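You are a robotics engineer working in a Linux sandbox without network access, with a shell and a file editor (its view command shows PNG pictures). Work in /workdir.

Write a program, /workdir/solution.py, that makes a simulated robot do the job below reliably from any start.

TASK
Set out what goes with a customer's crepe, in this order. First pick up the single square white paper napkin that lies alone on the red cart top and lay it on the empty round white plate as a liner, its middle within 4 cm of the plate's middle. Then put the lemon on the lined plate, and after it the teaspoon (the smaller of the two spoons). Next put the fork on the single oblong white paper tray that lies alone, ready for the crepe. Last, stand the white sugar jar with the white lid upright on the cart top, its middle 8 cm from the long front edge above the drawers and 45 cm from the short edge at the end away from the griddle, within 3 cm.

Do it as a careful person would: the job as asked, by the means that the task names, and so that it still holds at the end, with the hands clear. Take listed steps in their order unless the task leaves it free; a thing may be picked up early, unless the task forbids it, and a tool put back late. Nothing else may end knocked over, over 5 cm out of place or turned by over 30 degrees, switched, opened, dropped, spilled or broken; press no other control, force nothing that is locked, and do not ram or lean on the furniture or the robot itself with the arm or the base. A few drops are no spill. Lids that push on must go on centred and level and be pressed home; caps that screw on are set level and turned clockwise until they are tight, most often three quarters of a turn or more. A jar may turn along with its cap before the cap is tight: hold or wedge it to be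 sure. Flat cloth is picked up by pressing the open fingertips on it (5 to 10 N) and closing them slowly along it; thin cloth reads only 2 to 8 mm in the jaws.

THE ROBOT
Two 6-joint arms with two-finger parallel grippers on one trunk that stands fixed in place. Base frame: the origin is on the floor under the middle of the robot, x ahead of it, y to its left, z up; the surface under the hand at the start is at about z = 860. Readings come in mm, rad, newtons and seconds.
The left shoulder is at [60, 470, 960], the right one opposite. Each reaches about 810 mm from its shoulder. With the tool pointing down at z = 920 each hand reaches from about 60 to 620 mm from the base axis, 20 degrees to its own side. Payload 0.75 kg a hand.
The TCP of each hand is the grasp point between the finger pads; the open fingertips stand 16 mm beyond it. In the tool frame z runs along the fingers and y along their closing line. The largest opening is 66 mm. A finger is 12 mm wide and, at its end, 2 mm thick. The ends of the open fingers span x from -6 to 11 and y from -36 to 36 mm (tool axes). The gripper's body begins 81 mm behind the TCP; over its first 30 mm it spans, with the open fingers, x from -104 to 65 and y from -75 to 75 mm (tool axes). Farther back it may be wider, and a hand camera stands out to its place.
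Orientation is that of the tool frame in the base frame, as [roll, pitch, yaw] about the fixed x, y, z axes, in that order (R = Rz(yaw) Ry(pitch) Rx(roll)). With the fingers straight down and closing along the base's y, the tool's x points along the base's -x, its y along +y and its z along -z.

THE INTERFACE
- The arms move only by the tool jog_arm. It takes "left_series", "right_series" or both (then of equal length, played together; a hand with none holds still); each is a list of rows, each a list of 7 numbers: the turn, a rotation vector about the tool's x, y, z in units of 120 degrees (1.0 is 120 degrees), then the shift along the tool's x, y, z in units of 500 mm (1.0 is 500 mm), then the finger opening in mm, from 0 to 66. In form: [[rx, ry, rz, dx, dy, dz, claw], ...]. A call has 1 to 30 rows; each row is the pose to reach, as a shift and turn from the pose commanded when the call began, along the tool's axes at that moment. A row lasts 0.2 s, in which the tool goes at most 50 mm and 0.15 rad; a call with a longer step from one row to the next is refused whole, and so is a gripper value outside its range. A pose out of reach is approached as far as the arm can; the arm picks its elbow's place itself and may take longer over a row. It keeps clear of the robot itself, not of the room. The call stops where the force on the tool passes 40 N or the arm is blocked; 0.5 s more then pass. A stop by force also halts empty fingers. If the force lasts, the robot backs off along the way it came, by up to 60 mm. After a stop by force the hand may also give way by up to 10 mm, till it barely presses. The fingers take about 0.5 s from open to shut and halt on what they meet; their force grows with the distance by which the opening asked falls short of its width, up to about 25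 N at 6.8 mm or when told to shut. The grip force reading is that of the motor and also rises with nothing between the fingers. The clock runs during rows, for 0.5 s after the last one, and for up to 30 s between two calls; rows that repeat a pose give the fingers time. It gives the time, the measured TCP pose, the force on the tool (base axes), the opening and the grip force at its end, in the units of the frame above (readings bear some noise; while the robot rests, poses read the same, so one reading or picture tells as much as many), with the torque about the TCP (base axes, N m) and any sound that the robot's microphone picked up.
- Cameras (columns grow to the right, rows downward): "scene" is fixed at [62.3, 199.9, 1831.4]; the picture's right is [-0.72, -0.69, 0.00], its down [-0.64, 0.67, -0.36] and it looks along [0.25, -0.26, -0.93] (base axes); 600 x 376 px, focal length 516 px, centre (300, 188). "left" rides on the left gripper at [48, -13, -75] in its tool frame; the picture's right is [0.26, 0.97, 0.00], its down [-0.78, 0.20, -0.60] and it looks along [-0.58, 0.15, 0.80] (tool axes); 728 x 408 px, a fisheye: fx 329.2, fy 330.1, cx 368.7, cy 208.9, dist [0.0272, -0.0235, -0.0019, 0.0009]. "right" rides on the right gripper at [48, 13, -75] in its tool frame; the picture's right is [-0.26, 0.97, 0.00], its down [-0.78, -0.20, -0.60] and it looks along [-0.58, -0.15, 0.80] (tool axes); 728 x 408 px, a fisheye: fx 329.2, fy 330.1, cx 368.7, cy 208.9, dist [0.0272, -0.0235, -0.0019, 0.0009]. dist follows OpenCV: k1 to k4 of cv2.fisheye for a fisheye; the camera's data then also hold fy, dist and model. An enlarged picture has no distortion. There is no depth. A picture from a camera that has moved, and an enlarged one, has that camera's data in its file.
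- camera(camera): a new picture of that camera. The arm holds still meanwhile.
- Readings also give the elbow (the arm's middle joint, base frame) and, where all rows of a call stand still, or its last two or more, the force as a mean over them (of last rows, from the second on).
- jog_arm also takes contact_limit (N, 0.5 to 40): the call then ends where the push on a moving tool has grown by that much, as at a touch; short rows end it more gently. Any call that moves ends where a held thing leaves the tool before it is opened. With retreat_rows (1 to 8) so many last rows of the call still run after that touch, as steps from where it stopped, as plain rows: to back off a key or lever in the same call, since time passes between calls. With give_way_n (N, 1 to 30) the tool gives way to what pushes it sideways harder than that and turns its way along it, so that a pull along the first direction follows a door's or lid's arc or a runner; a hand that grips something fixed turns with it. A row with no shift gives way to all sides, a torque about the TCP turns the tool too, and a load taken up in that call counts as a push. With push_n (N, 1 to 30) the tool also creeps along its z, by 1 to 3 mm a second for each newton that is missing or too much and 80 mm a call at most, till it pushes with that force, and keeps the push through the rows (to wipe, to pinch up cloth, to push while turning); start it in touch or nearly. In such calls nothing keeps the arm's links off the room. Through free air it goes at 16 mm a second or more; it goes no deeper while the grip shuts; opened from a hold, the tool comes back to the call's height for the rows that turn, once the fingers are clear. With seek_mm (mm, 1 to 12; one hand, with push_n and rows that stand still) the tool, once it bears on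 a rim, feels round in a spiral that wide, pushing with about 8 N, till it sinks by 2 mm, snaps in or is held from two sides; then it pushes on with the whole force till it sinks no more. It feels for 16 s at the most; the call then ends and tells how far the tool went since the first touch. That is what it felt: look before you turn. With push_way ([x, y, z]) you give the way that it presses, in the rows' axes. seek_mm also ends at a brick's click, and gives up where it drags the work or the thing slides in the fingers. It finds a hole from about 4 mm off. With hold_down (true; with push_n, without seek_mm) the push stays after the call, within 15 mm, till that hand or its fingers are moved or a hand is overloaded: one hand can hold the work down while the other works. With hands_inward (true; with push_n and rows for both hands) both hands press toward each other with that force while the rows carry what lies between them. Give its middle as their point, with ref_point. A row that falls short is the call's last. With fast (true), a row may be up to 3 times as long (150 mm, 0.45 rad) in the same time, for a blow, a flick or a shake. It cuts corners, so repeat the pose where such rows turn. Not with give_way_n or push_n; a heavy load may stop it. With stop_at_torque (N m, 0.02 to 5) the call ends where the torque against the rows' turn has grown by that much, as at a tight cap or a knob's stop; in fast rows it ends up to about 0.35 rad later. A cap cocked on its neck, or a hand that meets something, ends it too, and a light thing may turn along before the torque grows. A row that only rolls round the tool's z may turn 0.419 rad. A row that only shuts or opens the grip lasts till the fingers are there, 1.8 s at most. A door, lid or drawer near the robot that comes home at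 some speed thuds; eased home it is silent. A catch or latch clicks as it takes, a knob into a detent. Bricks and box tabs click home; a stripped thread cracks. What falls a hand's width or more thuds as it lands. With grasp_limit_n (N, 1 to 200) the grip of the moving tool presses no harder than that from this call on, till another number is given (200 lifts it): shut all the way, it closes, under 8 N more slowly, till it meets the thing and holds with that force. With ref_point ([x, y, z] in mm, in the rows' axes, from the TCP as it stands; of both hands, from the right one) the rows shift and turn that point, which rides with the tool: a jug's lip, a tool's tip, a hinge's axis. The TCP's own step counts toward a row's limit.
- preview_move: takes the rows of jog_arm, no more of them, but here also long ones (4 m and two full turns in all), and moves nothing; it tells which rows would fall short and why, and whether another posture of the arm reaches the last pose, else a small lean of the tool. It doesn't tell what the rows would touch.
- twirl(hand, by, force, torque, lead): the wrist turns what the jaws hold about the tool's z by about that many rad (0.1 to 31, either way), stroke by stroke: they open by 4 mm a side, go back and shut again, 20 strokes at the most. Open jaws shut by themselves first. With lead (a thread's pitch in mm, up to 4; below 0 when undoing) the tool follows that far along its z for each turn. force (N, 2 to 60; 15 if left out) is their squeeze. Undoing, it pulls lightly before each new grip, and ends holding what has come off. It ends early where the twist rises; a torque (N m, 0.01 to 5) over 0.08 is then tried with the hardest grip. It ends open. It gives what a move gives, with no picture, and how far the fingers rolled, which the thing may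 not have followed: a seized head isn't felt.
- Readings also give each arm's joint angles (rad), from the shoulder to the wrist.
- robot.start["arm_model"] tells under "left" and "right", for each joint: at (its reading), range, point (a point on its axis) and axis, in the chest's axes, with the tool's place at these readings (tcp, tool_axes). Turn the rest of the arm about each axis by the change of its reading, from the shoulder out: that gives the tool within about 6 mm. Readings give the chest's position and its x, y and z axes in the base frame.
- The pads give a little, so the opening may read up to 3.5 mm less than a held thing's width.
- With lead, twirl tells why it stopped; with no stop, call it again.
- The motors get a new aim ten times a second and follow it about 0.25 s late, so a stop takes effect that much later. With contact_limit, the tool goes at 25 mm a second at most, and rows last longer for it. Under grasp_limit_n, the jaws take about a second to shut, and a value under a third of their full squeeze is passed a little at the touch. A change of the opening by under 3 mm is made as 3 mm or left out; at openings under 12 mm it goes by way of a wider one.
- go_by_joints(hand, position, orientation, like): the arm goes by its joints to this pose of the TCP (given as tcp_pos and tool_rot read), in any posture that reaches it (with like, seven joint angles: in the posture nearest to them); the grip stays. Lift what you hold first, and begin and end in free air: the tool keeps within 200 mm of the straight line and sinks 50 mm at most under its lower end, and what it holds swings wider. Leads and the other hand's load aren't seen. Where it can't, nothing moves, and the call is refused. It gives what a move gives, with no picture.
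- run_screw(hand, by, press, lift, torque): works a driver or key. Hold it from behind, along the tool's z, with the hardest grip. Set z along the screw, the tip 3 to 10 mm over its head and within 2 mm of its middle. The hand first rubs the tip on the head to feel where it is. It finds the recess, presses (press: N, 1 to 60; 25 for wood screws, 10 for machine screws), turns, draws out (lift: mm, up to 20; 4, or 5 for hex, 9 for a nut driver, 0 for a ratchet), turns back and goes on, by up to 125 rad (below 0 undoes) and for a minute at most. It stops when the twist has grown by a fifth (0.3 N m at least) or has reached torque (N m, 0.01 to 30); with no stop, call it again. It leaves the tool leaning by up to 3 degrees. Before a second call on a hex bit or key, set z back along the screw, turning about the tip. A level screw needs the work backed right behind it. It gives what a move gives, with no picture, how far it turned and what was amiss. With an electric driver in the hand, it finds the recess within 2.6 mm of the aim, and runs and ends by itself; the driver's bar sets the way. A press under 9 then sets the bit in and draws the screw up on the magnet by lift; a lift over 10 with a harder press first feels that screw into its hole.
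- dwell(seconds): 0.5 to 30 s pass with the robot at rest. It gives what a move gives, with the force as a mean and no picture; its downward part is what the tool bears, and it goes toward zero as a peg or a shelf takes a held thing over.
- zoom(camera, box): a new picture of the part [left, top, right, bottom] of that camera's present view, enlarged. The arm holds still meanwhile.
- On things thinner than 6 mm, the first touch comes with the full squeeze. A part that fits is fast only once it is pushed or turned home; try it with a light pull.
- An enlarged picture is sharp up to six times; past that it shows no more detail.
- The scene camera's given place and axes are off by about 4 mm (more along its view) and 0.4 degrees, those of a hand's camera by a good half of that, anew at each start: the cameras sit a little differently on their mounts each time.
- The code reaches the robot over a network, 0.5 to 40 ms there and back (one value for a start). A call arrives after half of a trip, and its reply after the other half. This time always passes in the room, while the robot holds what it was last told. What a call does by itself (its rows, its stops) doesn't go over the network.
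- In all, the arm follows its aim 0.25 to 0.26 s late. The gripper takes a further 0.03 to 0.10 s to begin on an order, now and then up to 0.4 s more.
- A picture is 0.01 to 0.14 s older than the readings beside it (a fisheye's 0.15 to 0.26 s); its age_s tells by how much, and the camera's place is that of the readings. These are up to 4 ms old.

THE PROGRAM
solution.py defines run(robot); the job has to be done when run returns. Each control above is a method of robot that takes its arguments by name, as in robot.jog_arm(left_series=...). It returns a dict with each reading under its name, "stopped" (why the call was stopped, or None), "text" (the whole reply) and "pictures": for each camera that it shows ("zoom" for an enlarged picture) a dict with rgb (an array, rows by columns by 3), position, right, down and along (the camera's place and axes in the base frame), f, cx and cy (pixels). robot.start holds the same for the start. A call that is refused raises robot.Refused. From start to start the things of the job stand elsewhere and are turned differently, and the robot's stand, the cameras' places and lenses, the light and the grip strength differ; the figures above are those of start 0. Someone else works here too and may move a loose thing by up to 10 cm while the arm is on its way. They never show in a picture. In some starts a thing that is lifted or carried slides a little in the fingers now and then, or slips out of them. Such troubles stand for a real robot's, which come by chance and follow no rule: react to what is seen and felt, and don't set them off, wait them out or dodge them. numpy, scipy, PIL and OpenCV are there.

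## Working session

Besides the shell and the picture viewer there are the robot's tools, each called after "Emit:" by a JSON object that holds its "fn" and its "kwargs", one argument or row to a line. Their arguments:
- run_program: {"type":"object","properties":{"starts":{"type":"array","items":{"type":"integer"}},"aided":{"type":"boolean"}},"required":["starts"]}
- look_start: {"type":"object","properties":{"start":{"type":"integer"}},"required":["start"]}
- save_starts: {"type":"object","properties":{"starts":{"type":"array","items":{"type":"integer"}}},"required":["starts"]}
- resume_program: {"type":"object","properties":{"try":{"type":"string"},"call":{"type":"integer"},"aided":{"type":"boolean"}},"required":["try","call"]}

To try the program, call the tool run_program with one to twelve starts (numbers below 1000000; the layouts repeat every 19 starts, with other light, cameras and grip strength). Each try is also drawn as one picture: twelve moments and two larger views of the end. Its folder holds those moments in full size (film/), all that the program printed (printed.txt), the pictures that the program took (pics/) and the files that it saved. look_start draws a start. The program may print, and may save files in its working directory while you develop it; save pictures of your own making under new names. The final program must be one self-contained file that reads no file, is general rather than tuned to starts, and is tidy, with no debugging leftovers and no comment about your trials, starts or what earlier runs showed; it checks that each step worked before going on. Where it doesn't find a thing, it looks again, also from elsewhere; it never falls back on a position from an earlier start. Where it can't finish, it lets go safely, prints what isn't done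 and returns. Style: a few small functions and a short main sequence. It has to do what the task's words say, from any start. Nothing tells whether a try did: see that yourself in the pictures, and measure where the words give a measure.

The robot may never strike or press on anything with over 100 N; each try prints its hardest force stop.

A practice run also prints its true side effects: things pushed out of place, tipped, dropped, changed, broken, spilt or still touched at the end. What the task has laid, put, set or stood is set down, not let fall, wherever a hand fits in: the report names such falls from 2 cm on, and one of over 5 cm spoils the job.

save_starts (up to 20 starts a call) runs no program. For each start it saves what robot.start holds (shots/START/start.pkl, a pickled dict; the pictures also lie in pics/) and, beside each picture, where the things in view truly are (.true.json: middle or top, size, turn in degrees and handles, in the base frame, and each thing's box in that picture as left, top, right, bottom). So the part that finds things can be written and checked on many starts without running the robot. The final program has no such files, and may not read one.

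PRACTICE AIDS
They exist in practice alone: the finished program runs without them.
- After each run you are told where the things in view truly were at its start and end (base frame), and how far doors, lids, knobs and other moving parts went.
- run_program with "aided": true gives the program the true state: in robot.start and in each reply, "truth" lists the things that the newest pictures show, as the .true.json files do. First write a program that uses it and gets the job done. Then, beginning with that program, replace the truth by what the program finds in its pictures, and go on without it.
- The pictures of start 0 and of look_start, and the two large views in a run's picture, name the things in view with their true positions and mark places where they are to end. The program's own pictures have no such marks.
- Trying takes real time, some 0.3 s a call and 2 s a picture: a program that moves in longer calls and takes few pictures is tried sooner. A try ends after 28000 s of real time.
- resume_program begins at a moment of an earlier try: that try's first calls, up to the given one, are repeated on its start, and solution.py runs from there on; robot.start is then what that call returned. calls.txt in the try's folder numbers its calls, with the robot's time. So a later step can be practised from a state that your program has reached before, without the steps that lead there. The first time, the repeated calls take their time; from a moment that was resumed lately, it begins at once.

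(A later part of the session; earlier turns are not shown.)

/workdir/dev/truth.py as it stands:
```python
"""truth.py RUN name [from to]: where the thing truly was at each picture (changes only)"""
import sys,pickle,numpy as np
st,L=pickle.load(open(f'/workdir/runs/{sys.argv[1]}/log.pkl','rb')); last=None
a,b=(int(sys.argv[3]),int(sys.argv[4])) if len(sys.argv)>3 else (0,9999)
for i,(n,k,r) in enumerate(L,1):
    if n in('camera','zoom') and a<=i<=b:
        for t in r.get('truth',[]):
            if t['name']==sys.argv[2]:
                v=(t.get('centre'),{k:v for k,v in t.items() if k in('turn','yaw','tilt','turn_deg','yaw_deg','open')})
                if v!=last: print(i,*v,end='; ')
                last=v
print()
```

Emit:
{"fn": "run_program", "kwargs": {
  "starts": [212,213,217,218,219],
  "aided": true
}}

```text
start 212: the program ran to its end; ended at 303 s after 171 calls; force stops 0; side effects: teaspoon was let fall 3 cm into its place; picture: runs/029_start212/film.png
truly, at the start (base frame, mm): paper napkin middle [290.0, 330.0, 860.0], its own corners [[228.0, 388.0, 860.0], [232.0, 267.0, 860.0], [353.0, 272.0, 860.0], [348.0, 393.0, 860.0]], 100% lying open; side plate middle [480.0, 310.0, 870.0], turned -90.0 degrees; lemon middle [442.0, 84.0, 888.0], turned 93.0 degrees; teaspoon middle [601.0, 92.0, 867.0], turned -10.0 degrees; fork middle [370.0, 100.0, 871.0], turned -90.0 degrees; paper tray middle [270.0, 100.0, 864.0], turned 0.0 degrees; sugar jar middle [450.0, -50.0, 928.0], turned -90.0 degrees; cart front strip top [320.0, 590.0, 860.0], turned -90.0 degrees; white sugar lid middle [450.0, -50.0, 994.0], turned -90.0 degrees; crepe griddle plug middle [510.0, 593.0, 978.0], turned 180.0 degrees; crepe middle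 [620.0, -200.0, 866.0], its own corners [[534.0, -114.0, 866.0], [533.0, -287.0, 866.0], [707.0, -287.0, 866.0], [695.0, -99.0, 866.0]], 100% lying open; crepe platter middle [620.0, -200.0, 869.0], turned -90.0 degrees
truly, at the end (base frame, mm): paper napkin middle [478.0, 308.0, 870.0], its own corners [[422.0, 354.0, 866.0], [423.0, 256.0, 875.0], [539.0, 260.0, 872.0], [532.0, 361.0, 866.0]], 87% lying open; side plate middle [480.0, 310.0, 870.0], turned -90.0 degrees; lemon middle [486.0, 333.0, 895.0], turned -177.0 degrees; teaspoon middle [493.0, 273.0, 876.0], turned 18.0 degrees; fork middle [248.0, 106.0, 874.0], turned -93.0 degrees; paper tray middle [250.0, 104.0, 864.0], turned -5.0 degrees; sugar jar middle [284.0, -93.0, 928.0], turned -90.0 degrees; cart front strip top [320.0, 590.0, 860.0], turned -90.0 degrees; white sugar lid middle [284.0, -93.0, 994.0], turned -90.0 degrees
FAULT teaspoon 0.99
injected
FAULT fork 0.49
injected

start 213: the program ran to its end; ended at 295 s after 170 calls; force stops 0; side effects: teaspoon was let fall 2 cm into its place; picture: runs/029_start213/film.png
truly, at the start (base frame, mm): paper napkin middle [290.0, 330.0, 860.0], its own corners [[227.0, 388.0, 860.0], [232.0, 267.0, 860.0], [353.0, 272.0, 860.0], [348.0, 393.0, 860.0]], 100% lying open; side plate middle [480.0, 310.0, 870.0], turned -90.0 degrees; lemon middle [440.0, 50.0, 888.0], turned -85.0 degrees; teaspoon middle [538.0, 70.0, 867.0], turned -117.0 degrees; fork middle [370.0, 100.0, 871.0], turned -90.0 degrees; paper tray middle [270.0, 100.0, 864.0], turned 0.0 degrees; sugar jar middle [450.0, -50.0, 928.0], turned -90.0 degrees; cart front strip top [320.0, 590.0, 860.0], turned -90.0 degrees; white sugar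 lid middle [450.0, -50.0, 994.0], turned -90.0 degrees; crepe griddle plug middle [510.0, 593.0, 978.0], turned -180.0 degrees; crepe middle [620.0, -200.0, 866.0], its own corners [[534.0, -114.0, 866.0], [533.0, -287.0, 866.0], [707.0, -287.0, 866.0], [695.0, -99.0, 866.0]], 100% lying open; crepe platter middle [620.0, -200.0, 869.0], turned -90.0 degrees; crepe griddle cord middle [511.0, 744.0, 875.0]; steel ladle tray middle [715.0, 347.0, 868.0], turned -89.0 degrees
truly, at the end (base frame, mm): paper napkin middle [476.0, 310.0, 871.0], its own corners [[423.0, 353.0, 867.0], [420.0, 264.0, 871.0], [527.0, 260.0, 869.0], [528.0, 355.0, 866.0]], 79% lying open; side plate middle [480.0, 310.0, 870.0], turned -90.0 degrees; lemon middle [483.0, 338.0, 895.0], turned -5.0 degrees; teaspoon middle [465.0, 250.0, 881.0], turned -43.0 degrees; fork middle [269.0, 99.0, 874.0], turned -88.0 degrees; paper tray middle [270.0, 100.0, 864.0], turned 0.0 degrees; sugar jar middle [274.0, -103.0, 928.0], turned -89.0 degrees; cart front strip top [320.0, 590.0, 860.0], turned -90.0 degrees; white sugar lid middle [274.0, -103.0, 994.0], turned -89.0 degrees
FAULT teaspoon 0.90
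injected
FAULT fork 0.13
injected

start 217: the program ran to its end; ended at 382 s after 219 calls; force stops 0; side effects: none; picture: runs/029_start217/film.png
truly, at the start (base frame, mm): paper napkin middle [290.0, 330.0, 860.0], its own corners [[227.0, 388.0, 860.0], [232.0, 267.0, 860.0], [353.0, 272.0, 860.0], [348.0, 393.0, 860.0]], 100% lying open; side plate middle [480.0, 310.0, 870.0], turned -90.0 degrees; lemon middle [437.0, 50.0, 888.0], turned 2.0 degrees; teaspoon middle [670.0, 107.0, 867.0], turned -177.0 degrees; fork middle [370.0, 100.0, 871.0], turned -90.0 degrees; paper tray middle [270.0, 100.0, 864.0], turned 0.0 degrees; sugar jar middle [450.0, -50.0, 928.0], turned -90.0 degrees; cart front strip top [320.0, 590.0, 860.0], turned -90.0 degrees; sponge middle [520.0, -440.0, 876.0]; coin middle [620.0, -420.0, 861.0], turned -10.0 degrees; coin middle [660.0, -470.0, 861.0], turned -50.0 degrees; coin middle [700.0, -430.0, 861.0], turned -90.0 degrees; crepe middle [620.0, -200.0, 866.0], its own corners [[534.0, -114.0, 866.0], [533.0, -287.0, 866.0], [707.0, -287.0, 866.0], [695.0, -99.0, 866.0]], 100% lying open; crepe platter middle [620.0, -200.0, 869.0], turned -90.0 degrees; white sugar lid middle [450.0, -50.0, 994.0], turned -90.0 degrees
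truly, at the end (base frame, mm): paper napkin middle [481.0, 312.0, 871.0], its own corners [[426.0, 367.0, 872.0], [426.0, 266.0, 867.0], [533.0, 262.0, 867.0], [545.0, 354.0, 877.0]], 79% lying open; side plate middle [480.0, 310.0, 870.0], turned -90.0 degrees; lemon middle [480.0, 336.0, 895.0], turned 2.0 degrees; teaspoon middle [486.0, 277.0, 876.0], turned 178.0 degrees; fork middle [253.0, 104.0, 875.0], turned -85.0 degrees; paper tray middle [257.0, 98.0, 864.0], turned 2.0 degrees; sugar jar middle [272.0, -102.0, 928.0], turned -90.0 degrees; cart front strip top [320.0, 590.0, 860.0], turned -90.0 degrees; white sugar lid middle [272.0, -102.0, 994.0], turned -90.0 degrees
FAULT teaspoon 0.17
injected
FAULT fork 0.59
injected
the fork is not where it was

start 218: the program ran to its end; ended at 373 s after 216 calls; force stops 0; side effects: none; picture: runs/029_start218/film.png
truly, at the start (base frame, mm): paper napkin middle [290.0, 280.0, 860.0], its own corners [[227.0, 338.0, 860.0], [232.0, 217.0, 860.0], [353.0, 222.0, 860.0], [348.0, 343.0, 860.0]], 100% lying open; side plate middle [480.0, 260.0, 870.0], turned -90.0 degrees; lemon middle [444.0, 10.0, 888.0], turned 102.0 degrees; teaspoon middle [607.0, 32.0, 867.0], turned 9.0 degrees; fork middle [370.0, 50.0, 871.0], turned -90.0 degrees; paper tray middle [270.0, 50.0, 864.0], turned 0.0 degrees; sugar jar middle [450.0, -100.0, 928.0], turned -90.0 degrees; cart front strip top [320.0, 540.0, 860.0], turned -90.0 degrees; white sugar lid middle [450.0, -100.0, 994.0], turned -90.0 degrees; oil dish middle [680.0, 540.0, 875.0], turned -90.0 degrees; steel ladle tray middle [715.0, 297.0, 868.0], turned -89.0 degrees; crepe griddle cord middle [511.0, 693.0, 875.0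]; oiling pad middle [800.0, 540.0, 899.0], turned -90.0 degrees; crepe middle [620.0, -250.0, 866.0], its own corners [[534.0, -164.0, 866.0], [533.0, -337.0, 866.0], [707.0, -337.0, 866.0], [695.0, -149.0, 866.0]], 100% lying open; crepe platter middle [620.0, -250.0, 869.0], turned -90.0 degrees
truly, at the end (base frame, mm): paper napkin middle [478.0, 261.0, 871.0], its own corners [[418.0, 307.0, 872.0], [418.0, 215.0, 871.0], [536.0, 211.0, 878.0], [537.0, 310.0, 871.0]], 83% lying open; side plate middle [480.0, 260.0, 870.0], turned -90.0 degrees; lemon middle [486.0, 290.0, 895.0], turned -177.0 degrees; teaspoon middle [500.0, 226.0, 876.0], turned 25.0 degrees; fork middle [231.0, 51.0, 874.0], turned -82.0 degrees; paper tray middle [231.0, 53.0, 864.0], turned 6.0 degrees; sugar jar middle [273.0, -151.0, 928.0], turned -89.0 degrees; cart front strip top [320.0, 540.0, 860.0], turned -90.0 degrees; white sugar lid middle [273.0, -151.0, 994.0], turned -89.0 degrees
the teaspoon is not where it was
FAULT teaspoon 0.13
injected
FAULT fork 0.50
injected

start 219: the program ran to its end; ended at 488 s after 296 calls; force stops 0; side effects: none; picture: runs/029_start219/film.png
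truly, at the start (base frame, mm): paper napkin middle [290.0, 230.0, 860.0], its own corners [[227.0, 288.0, 860.0], [232.0, 167.0, 860.0], [353.0, 172.0, 860.0], [348.0, 293.0, 860.0]], 100% lying open; side plate middle [480.0, 210.0, 870.0], turned -90.0 degrees; lemon middle [443.0, -58.0, 888.0], turned 165.0 degrees; teaspoon middle [608.0, -5.0, 867.0], turned -30.0 degrees; fork middle [370.0, 0.0, 871.0], turned -90.0 degrees; paper tray middle [270.0, 0.0, 864.0], turned 0.0 degrees; sugar jar middle [450.0, -150.0, 928.0], turned -90.0 degrees; cart front strip top [320.0, 490.0, 860.0], turned -90.0 degrees; white sugar lid middle [450.0, -150.0, 994.0], turned -90.0 degrees; crepe griddle plug middle [510.0, 493.0, 978.0], turned -180.0 degrees; cart locker drawer middle [451.0, -228.0, 737.0], slid to 0.0 (shut 0.0, open 475.0); steel ladle tray middle [715.0, 247.0, 868.0], turned -89.0 degrees; top cart chest drawer middle [452.0, 490.0, 743.0], slid to 0.0 (shut 0.0, open 475.0)
truly, at the end (base frame, mm): paper napkin middle [475.0, 215.0, 870.0], its own corners [[417.0, 268.0, 864.0], [427.0, 177.0, 870.0], [534.0, 162.0, 878.0], [530.0, 258.0, 866.0]], 86% lying open; side plate middle [474.0, 233.0, 870.0], turned -89.0 degrees; lemon middle [476.0, 188.0, 891.0], turned -179.0 degrees; teaspoon middle [465.0, 283.0, 879.0], turned 16.0 degrees; fork middle [256.0, -2.0, 874.0], turned -84.0 degrees; paper tray middle [254.0, -2.0, 864.0], turned 5.0 degrees; sugar jar middle [274.0, -200.0, 928.0], turned -99.0 degrees; cart front strip top [320.0, 490.0, 860.0], turned -90.0 degrees; white sugar lid middle [274.0, -200.0, 994.0], turned -99.0 degrees
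truly, parts that move: cart locker drawer slides from 0 (shut) to 475 (open) mm: 0 at the start, 0 to 0 on the way, 0 at the end; top cart chest drawer slides from 0 (shut) to 475 (open) mm: 0 at the start, 0 to 0 on the way, 0 at the end; second cart chest drawer slides from 0 (shut) to 475 (open) mm: 0 at the start, 0 to 0 on the way, 0 at the end
FAULT teaspoon 0.59
injected
the fingers do not hold the teaspoon
FAULT fork 0.40
injected
the tray is not where it was
the left hand was stopped: stopped in row 2 (left hand): the held thing left the tool; the commanded pose is now the measured one
```

```bash
cd /workdir; for n in teaspoon "side plate" lemon; do python dev/truth.py 029_start219 "$n" | sed "s/[{}':,]//g;s/\.0//g" | cut -c1-600; done; grep -n -E "^(STEP|FAULT|TROUBLE|FOUND)|plan cost|grasp off|black" runs/029_start219/trace.txt | sed 's/np.float[0-9]*//g; s/array//; s/Thing(name=//; s/score.*off/off/' | cut -c1-110 | sed -n 14,48p
```

```text
7 [608 -5 867] yaw -30 tilt 0; 87 [531 118 867] yaw 10 tilt 13; 111 [539 104 867] yaw 20 tilt 18; 130 [465 276 954] yaw 15 tilt 88; 133 [468 277 891] yaw 15 tilt 88; 141 [465 283 879] yaw 16 tilt 9; 
7 [480 210 870] yaw -90 tilt 0; 101 [480 208 877] yaw -89 tilt 8; 111 [474 233 870] yaw -89 tilt 0; 
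7 [443 -58 888] yaw 165 tilt 0; 51 [489 233 935] yaw 174 tilt 1; 54 [490 238 906] yaw 174 tilt 0; 62 [487 238 895] yaw 173 tilt 2; 101 [488 231 905] yaw 174 tilt 12; 111 [476 188 891] yaw -179 tilt 130; 
102:FOUND 'teaspoon', place=([605. , -11.5, 868. ]), yaw=(5.77703982410123), off 249
103:STEP teaspoon
104:   plan cost 1.47
119:   grasp off [ 3.5 -3.6  7.6]
120:   plan cost 0.25
124:FAULT teaspoon 0.59
128:TROUBLE injected
137:   black teaspoon 0
140:FOUND 'teaspoon', place=([528. , 111.5, 868. ]), yaw=(0.17453292519943295), off 104
141:STEP teaspoon
142:   plan cost 0.35
162:   grasp off [2.6 1.2 5.5]
163:TROUBLE the fingers do not hold the teaspoon
172:   black teaspoon 0
175:FOUND 'teaspoon', place=([537.5,  97.5, 868. ]), yaw=(0.3141592653589793), off 145
176:STEP teaspoon
177:   plan cost 0.40
193:   grasp off [ 4.6 -0.4  2.2]
194:   plan cost 2.28
216:   black teaspoon 605
217:FOUND 'teaspoon', place=([466.5, 278.2, 874. ]), yaw=(0.2617993877991494), off 51
219:   black fork 0
224:FOUND 'fork', place=([365.,  -3., 875.]), yaw=(4.71238898038469), off 96
225:STEP fork
226:   plan cost 0.05
245:   grasp off [-2.8 -1.   3.9]
246:   plan cost 0.00
250:FAULT fork 0.40
254:TROUBLE injected
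263:   black fork 0
268:FOUND 'fork', place=([328.5,  -5. , 875. ]), yaw=(4.729842272904633), off 60
269:STEP fork
270:   plan cost 0.54
286:   grasp off [ 1.8 -0.6  2.9]
287:   plan cost 0.00
```

```bash
cd /workdir; cat > dev/moves.py <<'E'
import glob,pickle,numpy as np,os,sys
for run in sorted(glob.glob('/workdir/runs/0*')):
    b=os.path.basename(run)
    if not os.path.exists(run+'/log.pkl') or b[:3] in('022','027','028') or b<(sys.argv[1:]+['011'])[0]: continue
    L=pickle.load(open(run+'/log.pkl','rb'))[1]; step=None; S={}; tag={}; last=0; touched=set()
    for l in open(run+'/trace.txt'):
        w=l.split()
        if l.startswith('STEP'): step=w[1]
        if w and w[0].isdigit(): last=int(w[0]); S[last]=(step,set(touched))
        if w and w[0] in('high','closer','over','bare'): tag[last]=w[0]
        if w and w[0]=='grasp': touched.add({'jar':'sugar jar','napkin':'paper napkin'}.get(step,step))
    P={}
    for i,(n,k,r) in enumerate(L,1):
        if n not in('camera','zoom') or i not in S: continue
        for t in r.get('truth',[]):
            nm=t['name']
            if nm in('paper napkin','lemon','teaspoon','fork','sugar jar','side plate','paper tray','spoon') and nm not in S[i][1]:
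                c=np.array(t['centre'][:2])
                if nm in P and np.linalg.norm(c-P[nm][0])>25 and not (nm=='paper tray' and 'fork' in S[i][1]): print(b[:3],b[9:],nm,'step',S[i][0],P[nm][1],'->',tag.get(i,n),np.round(c-P[nm][0]))
                P[nm]=(c,tag.get(i,n))
E
python dev/moves.py
```

```text
011 17 fork step fork closer -> camera [  2. -77.]
011 9 fork step fork closer -> camera [  8. -57.]
012 1 fork step fork closer -> closer [  6. -66.]
013 12 teaspoon step teaspoon closer -> closer [-17. -67.]
014 12 teaspoon step teaspoon closer -> closer [-68.  23.]
014 2 side plate step napkin over -> bare [32. 85.]
014 26 teaspoon step teaspoon closer -> closer [-26. -51.]
021 115 teaspoon step teaspoon closer -> closer [-56. -26.]
021 18 teaspoon step teaspoon closer -> closer [-23.  62.]
024 202 fork step fork closer -> closer [-22. -46.]
024 207 teaspoon step teaspoon closer -> closer [-19. -53.]
025 214 fork step fork closer -> closer [-28.  58.]
025 216 fork step fork closer -> closer [-28.  89.]
026 213 fork step teaspoon closer -> over [111. 161.]
026 219 fork step fork closer -> closer [-20.  93.]
026 220 teaspoon step teaspoon closer -> closer [-94. -20.]
029 218 teaspoon step teaspoon high -> closer [45. 21.]
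029 219 side plate step teaspoon closer -> camera [-6. 25.]
```

```bash
cd /workdir && cat build.sh && wc -l src/* && cat src/1_head.py src/2_see.py
```

```text
cd /workdir; cat src/1_head.py src/2_see.py src/3_hand.py src/4_plan.py src/5_job.py dev/spy.py > solution.py; python -m py_compile solution.py
   70 src/1_head.py
  306 src/2_see.py
  130 src/3_hand.py
  150 src/4_plan.py
  295 src/5_job.py
  951 total
"""Set out a napkin, a lemon, a teaspoon, a fork and the sugar jar on the crepe cart.

The fixed camera finds the things and checks each step. A hand's own camera first finds the
hand's true pose from the outlines of the white dishes, then finds the thing again from close by.
Lengths are in mm and angles in rad, in the base frame.
"""
from collections import namedtuple
from itertools import product

import cv2
import numpy as np
from scipy.ndimage import gaussian_filter, map_coordinates
from scipy.optimize import least_squares
from scipy.spatial import cKDTree
from scipy.spatial.transform import Rotation

TOP = 860.0  # height of the cart top
AHEAD, LEFT, UP = np.eye(3)
DEG = np.pi / 180

Pose = namedtuple("Pose", "place axes")


class Trouble(Exception):
    """A step did not go as planned; the job looks again before it goes on."""


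def turn(vector):
    return Rotation.from_rotvec(vector).as_matrix()


def turn_vector(matrix):
    return Rotation.from_matrix(matrix).as_rotvec()


def toward(yaw):
    return np.array([np.cos(yaw), np.sin(yaw), 0.0])


def squared(yaw):
    """The nearest quarter turn."""
    return round(yaw / (90 * DEG)) * 90 * DEG


def apart(a, b):
    """Distance of two points as seen from above."""
    return float(np.hypot(a[0] - b[0], a[1] - b[1]))


def tool(heading, lean=0.0, tilt=0.0):
    """Axes of a tool that points down, tilted to its left, leant forward and turned to a heading."""
    return turn(UP * heading) @ turn(-LEFT * lean) @ turn(AHEAD * tilt) @ np.diag([-1.0, 1.0, -1.0])


def raised(pose, by):
    return Pose(pose.place + UP * by, pose.axes)


def backed(pose, by):
    return Pose(pose.place - pose.axes[:, 2] * by, pose.axes)


def between(a, b, part):
    return Pose(a.place + part * (b.place - a.place), a.axes @ turn(part * turn_vector(a.axes.T @ b.axes)))


def within(frame, pose):
    """A pose given in a frame, in the base frame."""
    return Pose(frame.place + frame.axes @ pose.place, frame.axes @ pose.axes)


# ---------------------------------------------------------------- pictures

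def camera_axes(pic):
    return np.array([pic["right"], pic["down"], pic["along"]], float).T


def project(pic, points):
    """Pixel (column, row) of base-frame points."""
    x, y, z = np.moveaxis((points - np.asarray(pic["position"])) @ camera_axes(pic), -1, 0)
    if pic.get("model") == "fisheye":
        r = np.hypot(x, y) + 1e-9
        angle = np.arctan2(r, z)
        scale = angle * np.polyval([*pic["dist"][::-1], 1], np.minimum(angle, 1.4) ** 2) / r
    else:
        scale = 1 / np.maximum(z, 1e-3)
    return np.stack([pic["cx"] - 0.5 + pic["f"] * scale * x,
                     pic["cy"] - 0.5 + pic.get("fy", pic["f"]) * scale * y], -1)


def in_picture(pic, pixels):
    return ((pixels > 0) & (pixels < np.array(pic["rgb"].shape[1::-1]) - 1)).all(-1)


def plane_view(pic, middle, half, step, across=(1, 0, 0), down=(0, 1, 0)):
    """The picture laid onto a square in space: its colours, where it is in view, its points."""
    u, v = np.meshgrid(*[np.arange(-(half // step), half // step + 1) * step] * 2)
    points = middle + u[..., None] * across + v[..., None] * down
    pixels = project(pic, points).astype(np.float32)
    rgb = cv2.remap(pic["rgb"], pixels, None, cv2.INTER_LINEAR, borderMode=cv2.BORDER_REPLICATE)
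    return rgb, in_picture(pic, pixels), points


def channels(rgb):
    return np.moveaxis(rgb.astype(np.float32), -1, 0)


def pale(rgb, step=None):
    """White things have no red tint, which the top keeps even in glare."""
    r, g, _ = channels(rgb)
    return np.clip((g / (r + 1) - 0.68) / 0.29, 0, 1) * np.clip(r / 50 - 1, 0, 1)


def yellow(rgb, step=None):
    r, g, b = channels(rgb)
    return np.clip(((np.minimum(r, g) - b) / (r + 20) - 0.15) / 0.3, 0, 1)


def steel(rgb, step):
    """Cutlery is darker, greyer or brighter than what lies around it."""
    r, g, _ = channels(rgb)
    r0, g0, _ = channels(cv2.medianBlur(rgb, int(28 / step) * 2 + 1))
    darker = (1 - r / (r0 + 1) - 0.15) / 0.35
    greyer = ((r0 - g0 - r + g) / np.maximum(r0 - g0, 90) - 0.3) / 0.5
    brighter = np.minimum((g - g0 - 22) / 35, (r - r0 - 10) / 30)
    disc = cv2.getStructuringElement(cv2.MORPH_ELLIPSE, (int(3.5 / step) * 2 + 1,) * 2)
    return cv2.morphologyEx(np.clip(np.max([darker, greyer, brighter], 0), 0, 1), cv2.MORPH_CLOSE, disc)


# ---------------------------------------------------------------- things

def oval(length, width):
    a = np.linspace(0, 2 * np.pi, 48, endpoint=False)
    return np.stack([length / 2 * np.cos(a), width / 2 * np.sin(a)], 1)


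def mirrored(*side):
    """Outline of a thing that is symmetric about its length, from (x, half width) pairs."""
    side = np.array(side, float)
    return np.concatenate([side * [1, -1], side[::-1]])


# outline about the middle, its height, the thing's full height, colour, turn that repeats it, least merit
Kind = namedtuple("Kind", "outline height tall colour period least")
SPOON = mirrored((-70, 3), (-62, 4.5), (15, 2.5), (24, 4), (32, 11), (45, 14.5), (60, 11.5), (70, 3))
KINDS = {
    "plate": Kind(oval(199, 199), 19, 20, pale, 0, 0.3),
    "platter": Kind(oval(300, 300), 16, 18, pale, 0, 0.2),
    "tray": Kind(mirrored((-90, 43), (-83, 50), (83, 50), (90, 43)), 8, 8, pale, np.pi, 0.2),
    "napkin": Kind(mirrored((-60.5, 60.5), (60.5, 60.5)), 0, 0, pale, np.pi / 2, 0.3),
    "jar": Kind(oval(67, 67), 146, 150, pale, 0, 0.2),
    "lemon": Kind(oval(78, 58), 28, 57, yellow, np.pi, 0.5),
    "teaspoon": Kind(SPOON, 8, 14, steel, 2 * np.pi, 0.33),
    "tablespoon": Kind(SPOON * 1.4, 10, 20, steel, 2 * np.pi, 0.4),
    "fork": Kind(mirrored((-97, 4), (-88, 5), (15, 3), (36, 11), (60, 12.5), (97, 11)),
                 15, 22, steel, 2 * np.pi, 0.4),
}
CUTLERY = ("teaspoon", "tablespoon", "fork")
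FLOORS = {"plate": 6.0, "tray": 2.0}  # their height over the cart top
JAR_PROFILE = (70, 25), (85, 23), (95, 23.5), (105, 25), (113, 27), (126, 33.5), (135, 33.5), (144, 33.5)
Thing = namedtuple("Thing", "name place yaw score whole")


def outline_of(thing):
    """Points along a thing's outline in space, and their outward directions."""
    corners = np.pad(KINDS[thing.name].outline, ((0, 0), (0, 1))) @ turn(UP * thing.yaw).T
    points, outward = [], []
    for a, b in zip(corners, np.roll(corners, -1, 0)):
        length = apart(a, b)
        count = int(np.ceil(length / 9))
        points += [thing.place + a + (b - a) * (i + 0.5) / count for i in range(count)]
        outward += [np.cross(b - a, UP) / length] * count
    return np.array(points), np.array(outward)


def depth_in(thing, points):
    """How far points lie inside the outline of a thing without hollows, as seen from above."""
    edge, outward = outline_of(thing)
    return ((edge * outward).sum(1) - points @ outward.T).min(-1)


def stencil(outline, yaw, step):
    """Weights that add up what is inside an outline and take off the band just outside it."""
    half = int((np.hypot(*outline.T).max() + 10) / step)
    fine = np.zeros((6 * half + 3,) * 2, np.uint8)
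    corners = outline @ turn(UP * yaw)[:2, :2].T * 3 / step + 3 * half + 1
    cv2.fillPoly(fine, [np.round(corners * 16).astype(np.int32)], 1, shift=4)
    depth = cv2.distanceTransform(fine, cv2.DIST_L2, 5) * step / 3
    gap = cv2.distanceTransform(1 - fine, cv2.DIST_L2, 5) * step / 3
    inside = (fine > 0) * (0.1 + np.exp(-depth / 4))
    outside = (gap > 0) * (gap < 8) * 1.0
    weights = inside / inside.sum() - outside / outside.sum()
    return 9 * cv2.resize(weights.astype(np.float32), (2 * half + 1,) * 2, interpolation=cv2.INTER_AREA)


def wholeness(colour, middle, step, thing):
    """How clearly the two faintest of eight parts of a thing's outline show."""
    points, outward = outline_of(thing)

    def at(offsets):
        spots = (points + np.multiply.outer(offsets, outward) - middle) / step + len(colour) // 2
        return map_coordinates(colour, [spots[..., 1], spots[..., 0]], order=1)

    contrast = at([-1.5, -3, -5]).max(0) - at([4, 6, 8]).mean(0)
    side = np.round((np.arctan2(outward[:, 1], outward[:, 0]) - thing.yaw) / (np.pi / 2)) % 4
    part = 2 * side + (np.cross(points - thing.place, outward)[:, 2] > 0)
    return float(np.mean(sorted(contrast[part == k].mean() for k in set(part))[:2]))


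def match(pic, name, around, reach, yaws, step, count=1):
    """The places within reach of a point where a thing's shape fits best, with their turns."""
    kind = KINDS[name]
    middle = around + UP * kind.height
    rgb, in_view, points = plane_view(pic, middle, reach + np.hypot(*kind.outline.T).max() + 16, step)
    colour = kind.colour(rgb, step) * in_view
    scores = np.array([cv2.filter2D(colour, -1, stencil(kind.outline, yaw, step)) for yaw in yaws])
    best = np.where(np.linalg.norm(points - middle, axis=-1) <= reach, scores.max(0), -1)
    found = []
    for _ in range(count):
        at = np.unravel_index(best.argmax(), best.shape)
        thing = Thing(name, points[at], yaws[scores[:, at[0], at[1]].argmax()], best[at], 0)
        found.append(thing._replace(whole=wholeness(colour, middle, step, thing)))
        best[np.linalg.norm(points - points[at], axis=-1) < 30] = -1
    return found


def foot(thing):
    return thing.place - UP * KINDS[thing.name].height


def search(pic, name, around, reach, count=5):
    period = KINDS[name].period
    yaws = np.arange(0, period, 5 * DEG) if period else [0]
    rough = sorted(match(pic, name, around, reach, yaws, 2.5, 6 * count), key=merit, reverse=True)
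    return [refine(pic, thing) for thing in rough[:count]]


def refine(pic, thing, reach=5, swing=3):
    yaws = thing.yaw + np.linspace(-swing, swing, 7) * DEG if KINDS[thing.name].period else [0]
    return match(pic, thing.name, foot(thing), reach, yaws, 1.0)[0]


def merit(thing):
    """White things are told by their whole outline, the others by their fit unless a part is missing."""
    return thing.whole if KINDS[thing.name].colour is pale else min(thing.score, thing.whole + 0.3)


def same_spot(a, b):
    gaps = cKDTree(outline_of(b)[0][:, :2]).query(outline_of(a)[0][:, :2])[0]
    return KINDS[a.name].colour is KINDS[b.name].colour and np.median(gaps) < 9


def sort_out(candidates):
    """The best candidate of each name; where two claim one spot, the better one has it."""
    things = {}
    for thing in sorted(candidates, key=merit, reverse=True):
        if (thing.name not in things and merit(thing) > KINDS[thing.name].least
                and not any(same_spot(thing, other) for other in things.values())):
            things[thing.name] = thing
    return [things[name] for name in KINDS if name in things]


def red_border(pic, start, along, inward, length, reach, swing):
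    """The straight border of the red top near a line: its contrast, a point on it, its turn."""
    best = (0, start, 0)
    offsets = np.arange(-reach - 30, reach + 30, 2.0)
    for angle in np.arange(-swing, swing + 0.1, 0.5) * DEG:
        spin = turn(UP * angle)
        points = start + (np.arange(0, length, 4.0)[:, None, None] * along + offsets[:, None] * inward) @ spin.T
        pixels = project(pic, points).astype(np.float32)
        r, g, b = channels(cv2.remap(pic["rgb"], pixels, None, cv2.INTER_LINEAR))
        red = np.clip((r - np.maximum(g, b) - 10) / 20, 0, 1) * np.clip(r / 100 - 0.6, 0, 1)
        seen = in_picture(pic, pixels)
        seen = seen[:, 6:] & seen[:, :-6]
        contrast = ((red[:, 6:] - red[:, :-6]) * seen).sum(0) / np.maximum(seen.sum(0), 25)
        sharp = gaussian_filter(contrast, 2)
        if sharp.max() > best[0]:
            best = (sharp.max(), start + spin @ inward * offsets[3 + sharp.argmax()], angle)
    return best


def front_edge(pic):
    """A point on the top's long edge next to the robot, with the cart's turn; None if it does not show."""
    contrast, point, yaw = red_border(pic, np.array([230.0, -300.0, TOP]), LEFT, AHEAD, 700, 130, 10)
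    return Pose(point + 4 * toward(yaw), turn(UP * yaw)) if contrast > 0.2 else None


def cart_corner(pic, front):
    """Where the short edge away from the griddle meets the front edge; None if it does not show."""
    inward, along, _ = front.axes.T
    contrast, point, _ = red_border(pic, front.place + 6 * inward - 200 * along, inward, along, 300, 280, 0)
    note('   short edge %.2f' % contrast, point)
    return Pose(point - 6 * inward, front.axes) if contrast > 0.45 else None


def jar_from_the_side(pic, jar):
    """The jar, shifted across the line of sight to where both sides of its waist and lid show."""
    side = np.cross(UP, jar.place - pic["position"])
    side /= np.linalg.norm(side)
    heights, radii = np.array(JAR_PROFILE, float).T[:, :, None]
    shifts = np.arange(-25, 25.1, 0.5)
    shade = np.log(gaussian_filter(channels(pic["rgb"])[0], 1) + 10)

    def at(offsets):
        pixels = project(pic, foot(jar) + heights[..., None] * UP + (shifts + offsets)[..., None] * side)
        return map_coordinates(shade, [pixels[..., 1], pixels[..., 0]], order=1, mode="nearest")

    edges = [abs(at(sign * (radii - 2)) - at(sign * (radii + 2))).mean(0) for sign in (-1, 1)]
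    fit = gaussian_filter(np.sqrt(edges[0] * edges[1]), 2)
    return jar._replace(place=jar.place + side * shifts[fit.argmax()], score=fit.max())


def has_left(pic, thing):
    """Whether the bare red top shows well inside the outline of a thing."""
    rgb, in_view, points = plane_view(pic, thing.place, 110, 2)
    r, g, b = channels(rgb)
    bare = (r > 70) & (g < 0.62 * r) & (g - b < 25) & in_view
    note('   bare', thing.name, '%.3f' % bare[depth_in(thing, points) > 10].mean())
    return bare[depth_in(thing, points) > (10 if thing.whole else 42)].mean() > 0.04


def creased_napkin(first, then, pic, now):
    """The napkin in any shape, from a first picture with the things then, and one with those now.

    On the plate it is what has darkened, beside it what is white and was not there before.
    """
    rgb, in_view, points = plane_view(pic, now["plate"].place - 12 * UP, 330, 2)
    (r, g, b), (r0, g0, _), empty = (channels(cv2.GaussianBlur(view, (0, 0), 1.2)) for view in (
        rgb, *(plane_view(first, things["plate"].place - 12 * UP, 330, 2)[0] for things in (now, then))))
    depth = depth_in(now["plate"], points)
    shade = (g + b) / (empty[1] + empty[2] + 1)
    darkened = (depth > 4) & (shade < 0.96 * np.percentile(shade[(depth > 8) & (depth < 25)], 60))
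    new = (g0 < 0.7 * r0) | (depth_in(then["napkin"], points) > 0)
    white = (depth < -2) & (np.minimum(g, b) > 0.8 * r) & (r > 90) & new
    for name in {"tray", "jar"} & set(now):
        white &= depth_in(now[name], points) < -6
    mask = cv2.morphologyEx(np.uint8((darkened | white) & in_view), cv2.MORPH_CLOSE, np.ones((15, 15)))
    mask = cv2.morphologyEx(mask, cv2.MORPH_OPEN, np.ones((5, 5)))
    blobs = cv2.findContours(mask, cv2.RETR_EXTERNAL, cv2.CHAIN_APPROX_NONE)[0]
    if not blobs or cv2.contourArea(blob := max(blobs, key=cv2.contourArea)) < 700:
        return []
    (column, row), size, angle = cv2.minAreaRect(blob)
    note('   creased', np.array(size) * 2, 'area', cv2.contourArea(blob) * 4, 'shade %.3f' % (np.median(shade[depth > 60]) / np.percentile(shade[(depth > 8) & (depth < 25)], 60)))
    return [Thing("napkin", points[round(row), round(column)], angle * DEG, 1, 0)]


def cutlery_on(pic, name, dish):
    """A piece of cutlery on a white dish. Only steel is black there, however much of it the napkin hides."""
    rgb, _, points = plane_view(pic, dish.place, 100, 1)
    r, inside = channels(rgb)[0], depth_in(dish, points) > 10
    black = points[inside & (r < 0.3 * np.median(r[inside]))]
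    note('   black', name, len(black))
    if len(black) < 70:
        return []
    middle = black.mean(0) * [1, 1, 0] + UP * (TOP + FLOORS[dish.name])
    rough = match(pic, name, middle, 50, np.arange(0, 360, 4) * DEG, 1.5, 4)
    return [max((refine(pic, thing) for thing in rough), key=lambda thing: thing.score)]


def lemon_from_its_shape(pic, lemon):
    """The lemon's middle and turn from its silhouette, laid square to the line of sight."""
    sight = (lemon.place - pic["position"]) / np.linalg.norm(lemon.place - pic["position"])
    across = np.cross(sight, pic["down"]) / np.linalg.norm(np.cross(sight, pic["down"]))
    down = np.cross(sight, across)
    rgb, in_view, _ = plane_view(pic, lemon.place, 60, 1, across, down)
    mask = cv2.morphologyEx(np.uint8((yellow(rgb) > 0.5) & in_view), cv2.MORPH_OPEN, np.ones((5, 5)))
    blobs = cv2.findContours(mask, cv2.RETR_EXTERNAL, cv2.CHAIN_APPROX_NONE)[0]
    if not blobs:
        return lemon
    m = cv2.moments(cv2.convexHull(max(blobs, key=cv2.contourArea)))
    angle = np.arctan2(2 * m["mu11"], m["mu20"] - m["mu02"]) / 2
    shift, length = (way - sight * way[2] / sight[2] for way in (
        (m["m10"] / m["m00"] - 60) * across + (m["m01"] / m["m00"] - 60) * down,
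        np.cos(angle) * across + np.sin(angle) * down))
    swing = (np.arctan2(length[1], length[0]) - lemon.yaw + np.pi / 2) % np.pi - np.pi / 2
    return lemon._replace(place=lemon.place + shift, yaw=lemon.yaw + swing)
```

```bash
cd /workdir && cat src/3_hand.py
```

```text
# ---------------------------------------------------------------- hands

def corrected(pic, pivot, error):
    """The picture with its camera shifted by error[:3] and turned about a pivot by error[3:]."""
    spin = turn(error[3:])
    right, down, along = (spin @ camera_axes(pic)).T
    position = pivot + error[:3] + spin @ (pic["position"] - pivot)
    return dict(pic, position=position, right=right, down=down, along=along)


def white_edges(pic, points, outward, reach):
    """Where the picture steps from white to red near outline points: which ones, pixels, normals."""
    r, g, b = channels(pic["rgb"])
    pixels = project(pic, points)
    normals = (project(pic, points + np.cross(outward, UP)) - pixels)[:, ::-1] * [1, -1]
    normals *= np.sign(((project(pic, points + outward) - pixels) * normals).sum(1))[:, None]
    normals /= np.linalg.norm(normals, axis=1)[:, None] + 1e-9
    offsets = np.arange(-reach - 3, reach + 3.1, 0.5)
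    spots = pixels[:, None] + offsets[:, None] * normals[:, None]
    white, red = (map_coordinates(gaussian_filter(colour, 0.7), [spots[..., 1], spots[..., 0]], order=1)
                  for colour in (np.maximum(2 * np.minimum(g, b) - r, 0), r - np.maximum(g, b)))
    likely = (white[:, :-12] > 80) & (red[:, :-12] < 45) & (red[:, 12:] > 20)
    drop = (white[:, 4:-8] - white[:, 8:-4]) * likely
    used = drop.max(1) > 30
    return used, spots[np.arange(len(spots)), 6 + drop.argmax(1)][used], normals[used]


def pose_error(pic, pivot, marks, guess, spread):
    """The shift and turn of a hand's camera that lay known white outlines onto its picture."""
    points, outward = map(np.concatenate, zip(*map(outline_of, marks)))

    def misfit(error, used, pixels, normals, soft):
        gaps = ((project(corrected(pic, pivot, error), points[used]) - pixels) * normals).sum(1)
        robust = np.sign(gaps) * soft * np.sqrt(np.log1p((gaps / soft) ** 2))
        return np.concatenate([robust / 3, (error - guess) / spread])

    error = guess
    for reach in (40, 30, 20, 10, 6, 4, 3):
        edges = white_edges(corrected(pic, pivot, error), points, outward, reach)
        error = least_squares(misfit, error, x_scale=spread, args=(*edges, max(1, reach / 4))).x
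    return error


class Hand:
    """One arm. Its pose is the reading, put right by what its camera has shown."""

    def __init__(self, robot, side):
        self.robot, self.side, self.reply = robot, side, robot.start
        self.sign = 1 if side == "left" else -1
        self.shoulder = np.array([60.0, 470.0 * self.sign, 960.0])
        self.parked = Pose(np.array([40.0, 230.0 * self.sign, 1120.0]), tool(-1.5 * self.sign))
        self.opening, self.shut_width = 66.0, 0.0
        self.error, self.spread = np.zeros(6), np.repeat([10.0, 0.06], 3)

    @property
    def reading(self):
        axes = Rotation.from_euler("xyz", self.reply[self.side + "_tool_rot"]).as_matrix()
        return Pose(np.array(self.reply[self.side + "_tcp_pos"]), axes)

    @property
    def pose(self):
        return Pose(self.reading.place + self.error[:3] * [1, 1, 0], turn(self.error[3:]) @ self.reading.axes)

    @property
    def width(self):
        return self.reply[self.side + "_gripper_width"]

    def get_ready(self):
        """Go out of the fixed camera's way, and learn what the empty fingers read when shut."""
        self.go(self.parked, slack=40)
        self.grip(0)
        self.shut_width = self.width
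        note('SHUT', self.width)
        self.grip(66)

    def look(self, marks):
        """A picture from the hand's camera; white things of known place put its pose right."""
        pic = self.robot.camera(camera=self.side)["pictures"][self.side]
        self.error = pose_error(pic, self.reading.place, marks, self.error, self.spread)
        self.spread = np.repeat([4.0, 0.025], 3)
        return corrected(pic, self.reading.place, self.error)

    def jog(self, goal, opening=None, step=45, rows=1, **options):
        """One straight move, the fingers going evenly to an opening. Tells why it stopped, if so."""
        shift = self.reading.axes.T @ (goal.place - self.pose.place)
        swing = turn_vector(self.pose.axes.T @ goal.axes)
        pace = max(np.linalg.norm(shift) / step, np.linalg.norm(swing) / (0.003 * step))
        count = min(29, max(rows, int(np.ceil(pace))))
        before, self.opening = self.opening, self.opening if opening is None else opening
        series = [[*(swing * part / (120 * DEG)), *(shift * part / 500), before + (self.opening - before) * part]
                  for part in [*np.linspace(0, 1, count + 1)[1:], 1]]
        self.reply = self.robot.jog_arm(**{self.side + "_series": np.array(series).tolist()}, **options)
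        return self.reply["stopped"]

    def go(self, goal, opening=None, step=45, slack=25):
        """Move through free air, and make up for the soft joints until the tool is near the goal."""
        for _ in range(4):
            if stopped := self.jog(goal, opening, step):
                raise Trouble(f"the {self.side} hand was stopped: {stopped}")
            if np.linalg.norm(goal.place - self.pose.place) <= slack:
                return
        if np.linalg.norm(goal.place - self.pose.place) > slack + 12:
            raise Trouble(f"the {self.side} hand does not get to its place")

    def grip(self, opening, rows=1, **options):
        self.jog(self.pose, opening, rows=rows, **options)

    def press(self, force, opening=None, rows=8):
        """Sink until something bears the hand with that force, and keep it so while the fingers move."""
        self.grip(opening, rows, push_n=force, push_way=(self.reading.axes.T @ -UP).tolist())

    def wrist(self, pose):
        """From the shoulder to the wrist, with the tool at a pose."""
        return backed(pose, 200).place - self.shoulder

    def strain(self, pose):
        """How near the arm's joints are to their limits at a pose: 0 at ease, 1 nearly there."""
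        x, y, z = pose.axes.T
        wrist = self.wrist(pose)
        reach = np.linalg.norm(wrist)
        dip = np.arccos(min(reach / 606, 1)) - np.arcsin(wrist[2] / reach)
        forearm = turn(UP * np.arctan2(wrist[1], wrist[0])) @ turn(LEFT * dip)
        bent = forearm.T @ np.stack([z, y, -x], 1)
        bend = np.arccos(np.clip(bent[0, 0], -1, 1)) / DEG
        roll = abs(np.arctan2(bent[1, 0], -bent[2, 0])) / DEG
        twist = abs(np.arctan2(bent[0, 1], bent[0, 2])) / DEG
        return max(0, (reach - 560) / 30, (230 - reach) / 45, (35 - bend) / 20, (bend - 105) / 17,
                   (roll - 120) / 40, (twist - 120) / 45)
```

```bash
cd /workdir && cat src/4_plan.py
```

```text
# ---------------------------------------------------------------- planning

# hand, opening to grasp with, opening that lets go, widths that tell a hold, lift,
# mm a row when carrying, force and rows for setting down
Handling = namedtuple("Handling", "side opening release widths lift step force rows")
HANDLING = {
    "napkin": Handling("left", 30, 34, (0.6, 12), 85, 25, 7, 8),
    "lemon": Handling("left", 66, 66, (45, 63), 42, 20, 2, 6),  # barely pressed, or it squeezes the napkin out
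    "teaspoon": Handling("left", 28, 22, (0.6, 14), 45, 20, 3, 12),
    "fork": Handling("left", 28, 22, (0.6, 14), 32, 20, 3, 12),
    "jar": Handling("right", 66, 66, (36, 65), 18, 14, 4, 14),
}
FINGERTIP = 16.0  # beyond the TCP
Box = namedtuple("Box", "middles halves")


def boxes(*spans):
    spans = np.array(spans, float).reshape(-1, 3, 2)
    return Box(spans.mean(2), np.ptp(spans, axis=2) / 2)


def finger_boxes(opening):
    return boxes(*[(-wide, wide, sign * opening / 2, sign * (opening / 2 + thick), near, far) for sign in (-1, 1)
                   for wide, thick, near, far in ((8, 5, 16, 4), (13, 12, 4, -12), (19, 20, -12, -32), (28, 26, -32, -81))])


BODY = boxes((-30, 30, -75, 75, -111, -81), (40, 65, -30, 30, -97, -70),
             (-110, -30, -30, 30, -145, -98), (-35, 35, -35, 35, -200, -111))


def frame_of(thing):
    return Pose(foot(thing), turn(UP * thing.yaw))


def surface_points(things):
    """Points on the sides of things, for the hand to keep clear of."""
    rings = [np.zeros((1, 3))]
    for thing in things:
        tall, ring = KINDS[thing.name].tall, outline_of(thing)[0] - thing.place
        for height in np.arange(tall, 0, -10):
            girth = np.sqrt(1.05 - (2 * height / tall - 1) ** 2) if thing.name == "lemon" else 1
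            rings.append(foot(thing) + UP * height + girth * ring)
    return np.concatenate(rings)


def gap(box, pose, points):
    """Least distance from boxes that ride with a pose to points; below 0 where they overlap."""
    near = (points[np.linalg.norm(points - pose.place, axis=1) < 220] - pose.place) @ pose.axes
    return (abs(near[:, None] - box.middles) - box.halves).max(2).min(initial=99)


def crowding(pose, opening, points):
    """A cost that grows as the gripper nears the things around it or the cart top."""
    lowest = (pose.place[2] + BODY.middles @ pose.axes[2] - BODY.halves @ abs(pose.axes[2])).min()
    shortfalls = 16 - gap(BODY, pose, points), 9 - gap(finger_boxes(opening), pose, points), TOP + 12 - lowest
    return sum(max(0, shortfall / 7) ** 2 for shortfall in shortfalls)


def grips(name, yaw):
    """The ways to hold a thing, each as a cost and the tool's pose in the thing's own frame."""
    if name == "napkin":  # its crease is to run along the way to the plate, so that no side folds under
        return [(0, Pose(UP * FINGERTIP, tool(-squared(yaw))))]
    if name == "jar":
        return [((off / 60) ** 2, Pose(UP * 92, tool((105 + off) * DEG, 80 * DEG))) for off in range(-180, 180, 10)]
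    ways = []
    for heading, lean, tilt in product((0, 180), range(-20, 51, 5), range(-30, 31, 5)):
        axes, cost = tool(heading * DEG, lean * DEG, tilt * DEG), (lean / 45) ** 2 + (tilt / 22) ** 2
        if name == "lemon":
            ways.append((cost, backed(Pose(UP * (28 + abs(tilt) / 8), axes), 2)))
            continue
        for along in (2, -10, -22, -34):  # a handle may roll in the fingers, least so at its neck and untilted
            tips = AHEAD * along + UP * HANDLING[name].opening / 2 * abs(np.sin(tilt * DEG))
            ways.append((cost + (tilt / 18) ** 2 + (along / 28) ** 2, backed(Pose(tips, axes), FINGERTIP)))
    return ways


def cheapest(options, extra):
    """The option whose own cost and extra cost add up to the least."""
    best, least = None, np.inf
    for cost, option in sorted(options, key=lambda pair: pair[0]):
        if cost < least and (total := cost + extra(option, least - cost)) < least:
            best, least = option, total
    note('   plan cost %.2f' % least)
    return best


def approach(hand, grasp):
    """Poses on the way to a grasp: one high over everything, and one to look from."""
    hover = backed(grasp, 100)
    inward = (hand.shoulder - hover.place) * [1, 1, 0]
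    place = hover.place * [1, 1, 0] + UP * (TOP + 200) + inward * max(0, 1 - 420 / np.linalg.norm(inward))
    x, y, z = -grasp.axes[:, 0]
    return Pose(place, tool(np.arctan2(y, x), np.arcsin(z) / 2)), hover


def plan_grip(hand, thing, others):
    points, opening = surface_points(others), HANDLING[thing.name].opening

    def extra(grip, limit):
        grasp = within(frame_of(thing), grip)
        if (cost := 2 * hand.strain(grasp) ** 2) > limit:
            return cost
        high, hover = approach(hand, grasp)
        way = [hover, between(high, hover, 0.5), high, between(hand.parked, high, 0.5)]
        return (cost + max(map(hand.strain, way)) ** 2
                + max(crowding(pose, opening, points) for pose in [grasp, backed(grasp, 25), backed(grasp, 55), *way[:2]]))

    return cheapest(grips(thing.name, thing.yaw), extra)


def spots(name, dish, yaw):
    """Where a thing that is now turned by yaw may go on its dish, each as a cost and a frame."""
    if name == "napkin":
        return [(0, Pose(dish.place, turn(UP * squared(yaw))))]
    if name == "fork":
        return [(0, Pose(dish.place, dish.axes @ turn(UP * half))) for half in (0, np.pi)]
    offsets = {"lemon": [(0, -27), (0, 27)], "teaspoon": product((-14, 0, 14), (-41, 41))}.get(name, [(0, 0)])
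    found = []
    for (along, aside), swing in product(offsets, np.arange(-170, 180, 10) * DEG):
        axes = turn(UP * (yaw + swing))
        offset = axes @ [along, aside, 0]
        cost = (swing / (0.5 if name == "jar" else 4)) ** 2 + (along / 20) ** 2
        if name == "lemon":  # on the far side, so that the teaspoon need not pass over it
            cost += (27 - offset[1]) / 4
        found.append((cost, Pose(dish.place + offset, axes)))
    return found


def plan_carry(hand, thing, grip, dish, others):
    """The frames that a held thing goes through: lifted, over its dish, and set down."""
    kind, handling, points = KINDS[thing.name], HANDLING[thing.name], surface_points(others)
    length, width = abs(kind.outline).max(0)
    body = boxes((-length, length, -width, width, 0, kind.tall))
    lifted = raised(frame_of(thing), handling.lift)
    if thing.name in CUTLERY:  # drawn in as it rises, since a stretched arm's friction reads like a collision
        wrist = hand.wrist(within(lifted, grip))
        lifted = Pose(lifted.place - wrist * [1, 1, 0] * np.clip(1 - 560 / np.linalg.norm(wrist), 0, 0.05), lifted.axes)

    def extra(way, limit):
        frames = [between(way[0], way[1], part) for part in np.linspace(0, 1, 9)] + [way[2]]
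        poses = [within(frame, grip) for frame in frames]
        if (cost := max(map(hand.strain, poses + [backed(poses[-1], 90)])) ** 2) > limit:
            return cost
        return (cost + max(crowding(pose, handling.release, points) for pose in poses[1:])
                + max(0, 1.5 - min(gap(body, frame, points) for frame in frames[1:]) / 7) ** 2)

    return cheapest([(cost + more / 20, (raised(lifted, more), raised(spot, lifted.place[2] - spot.place[2] + more), spot))
                     for (cost, spot), more in product(spots(thing.name, dish, thing.yaw), (0, 40))], extra)
```

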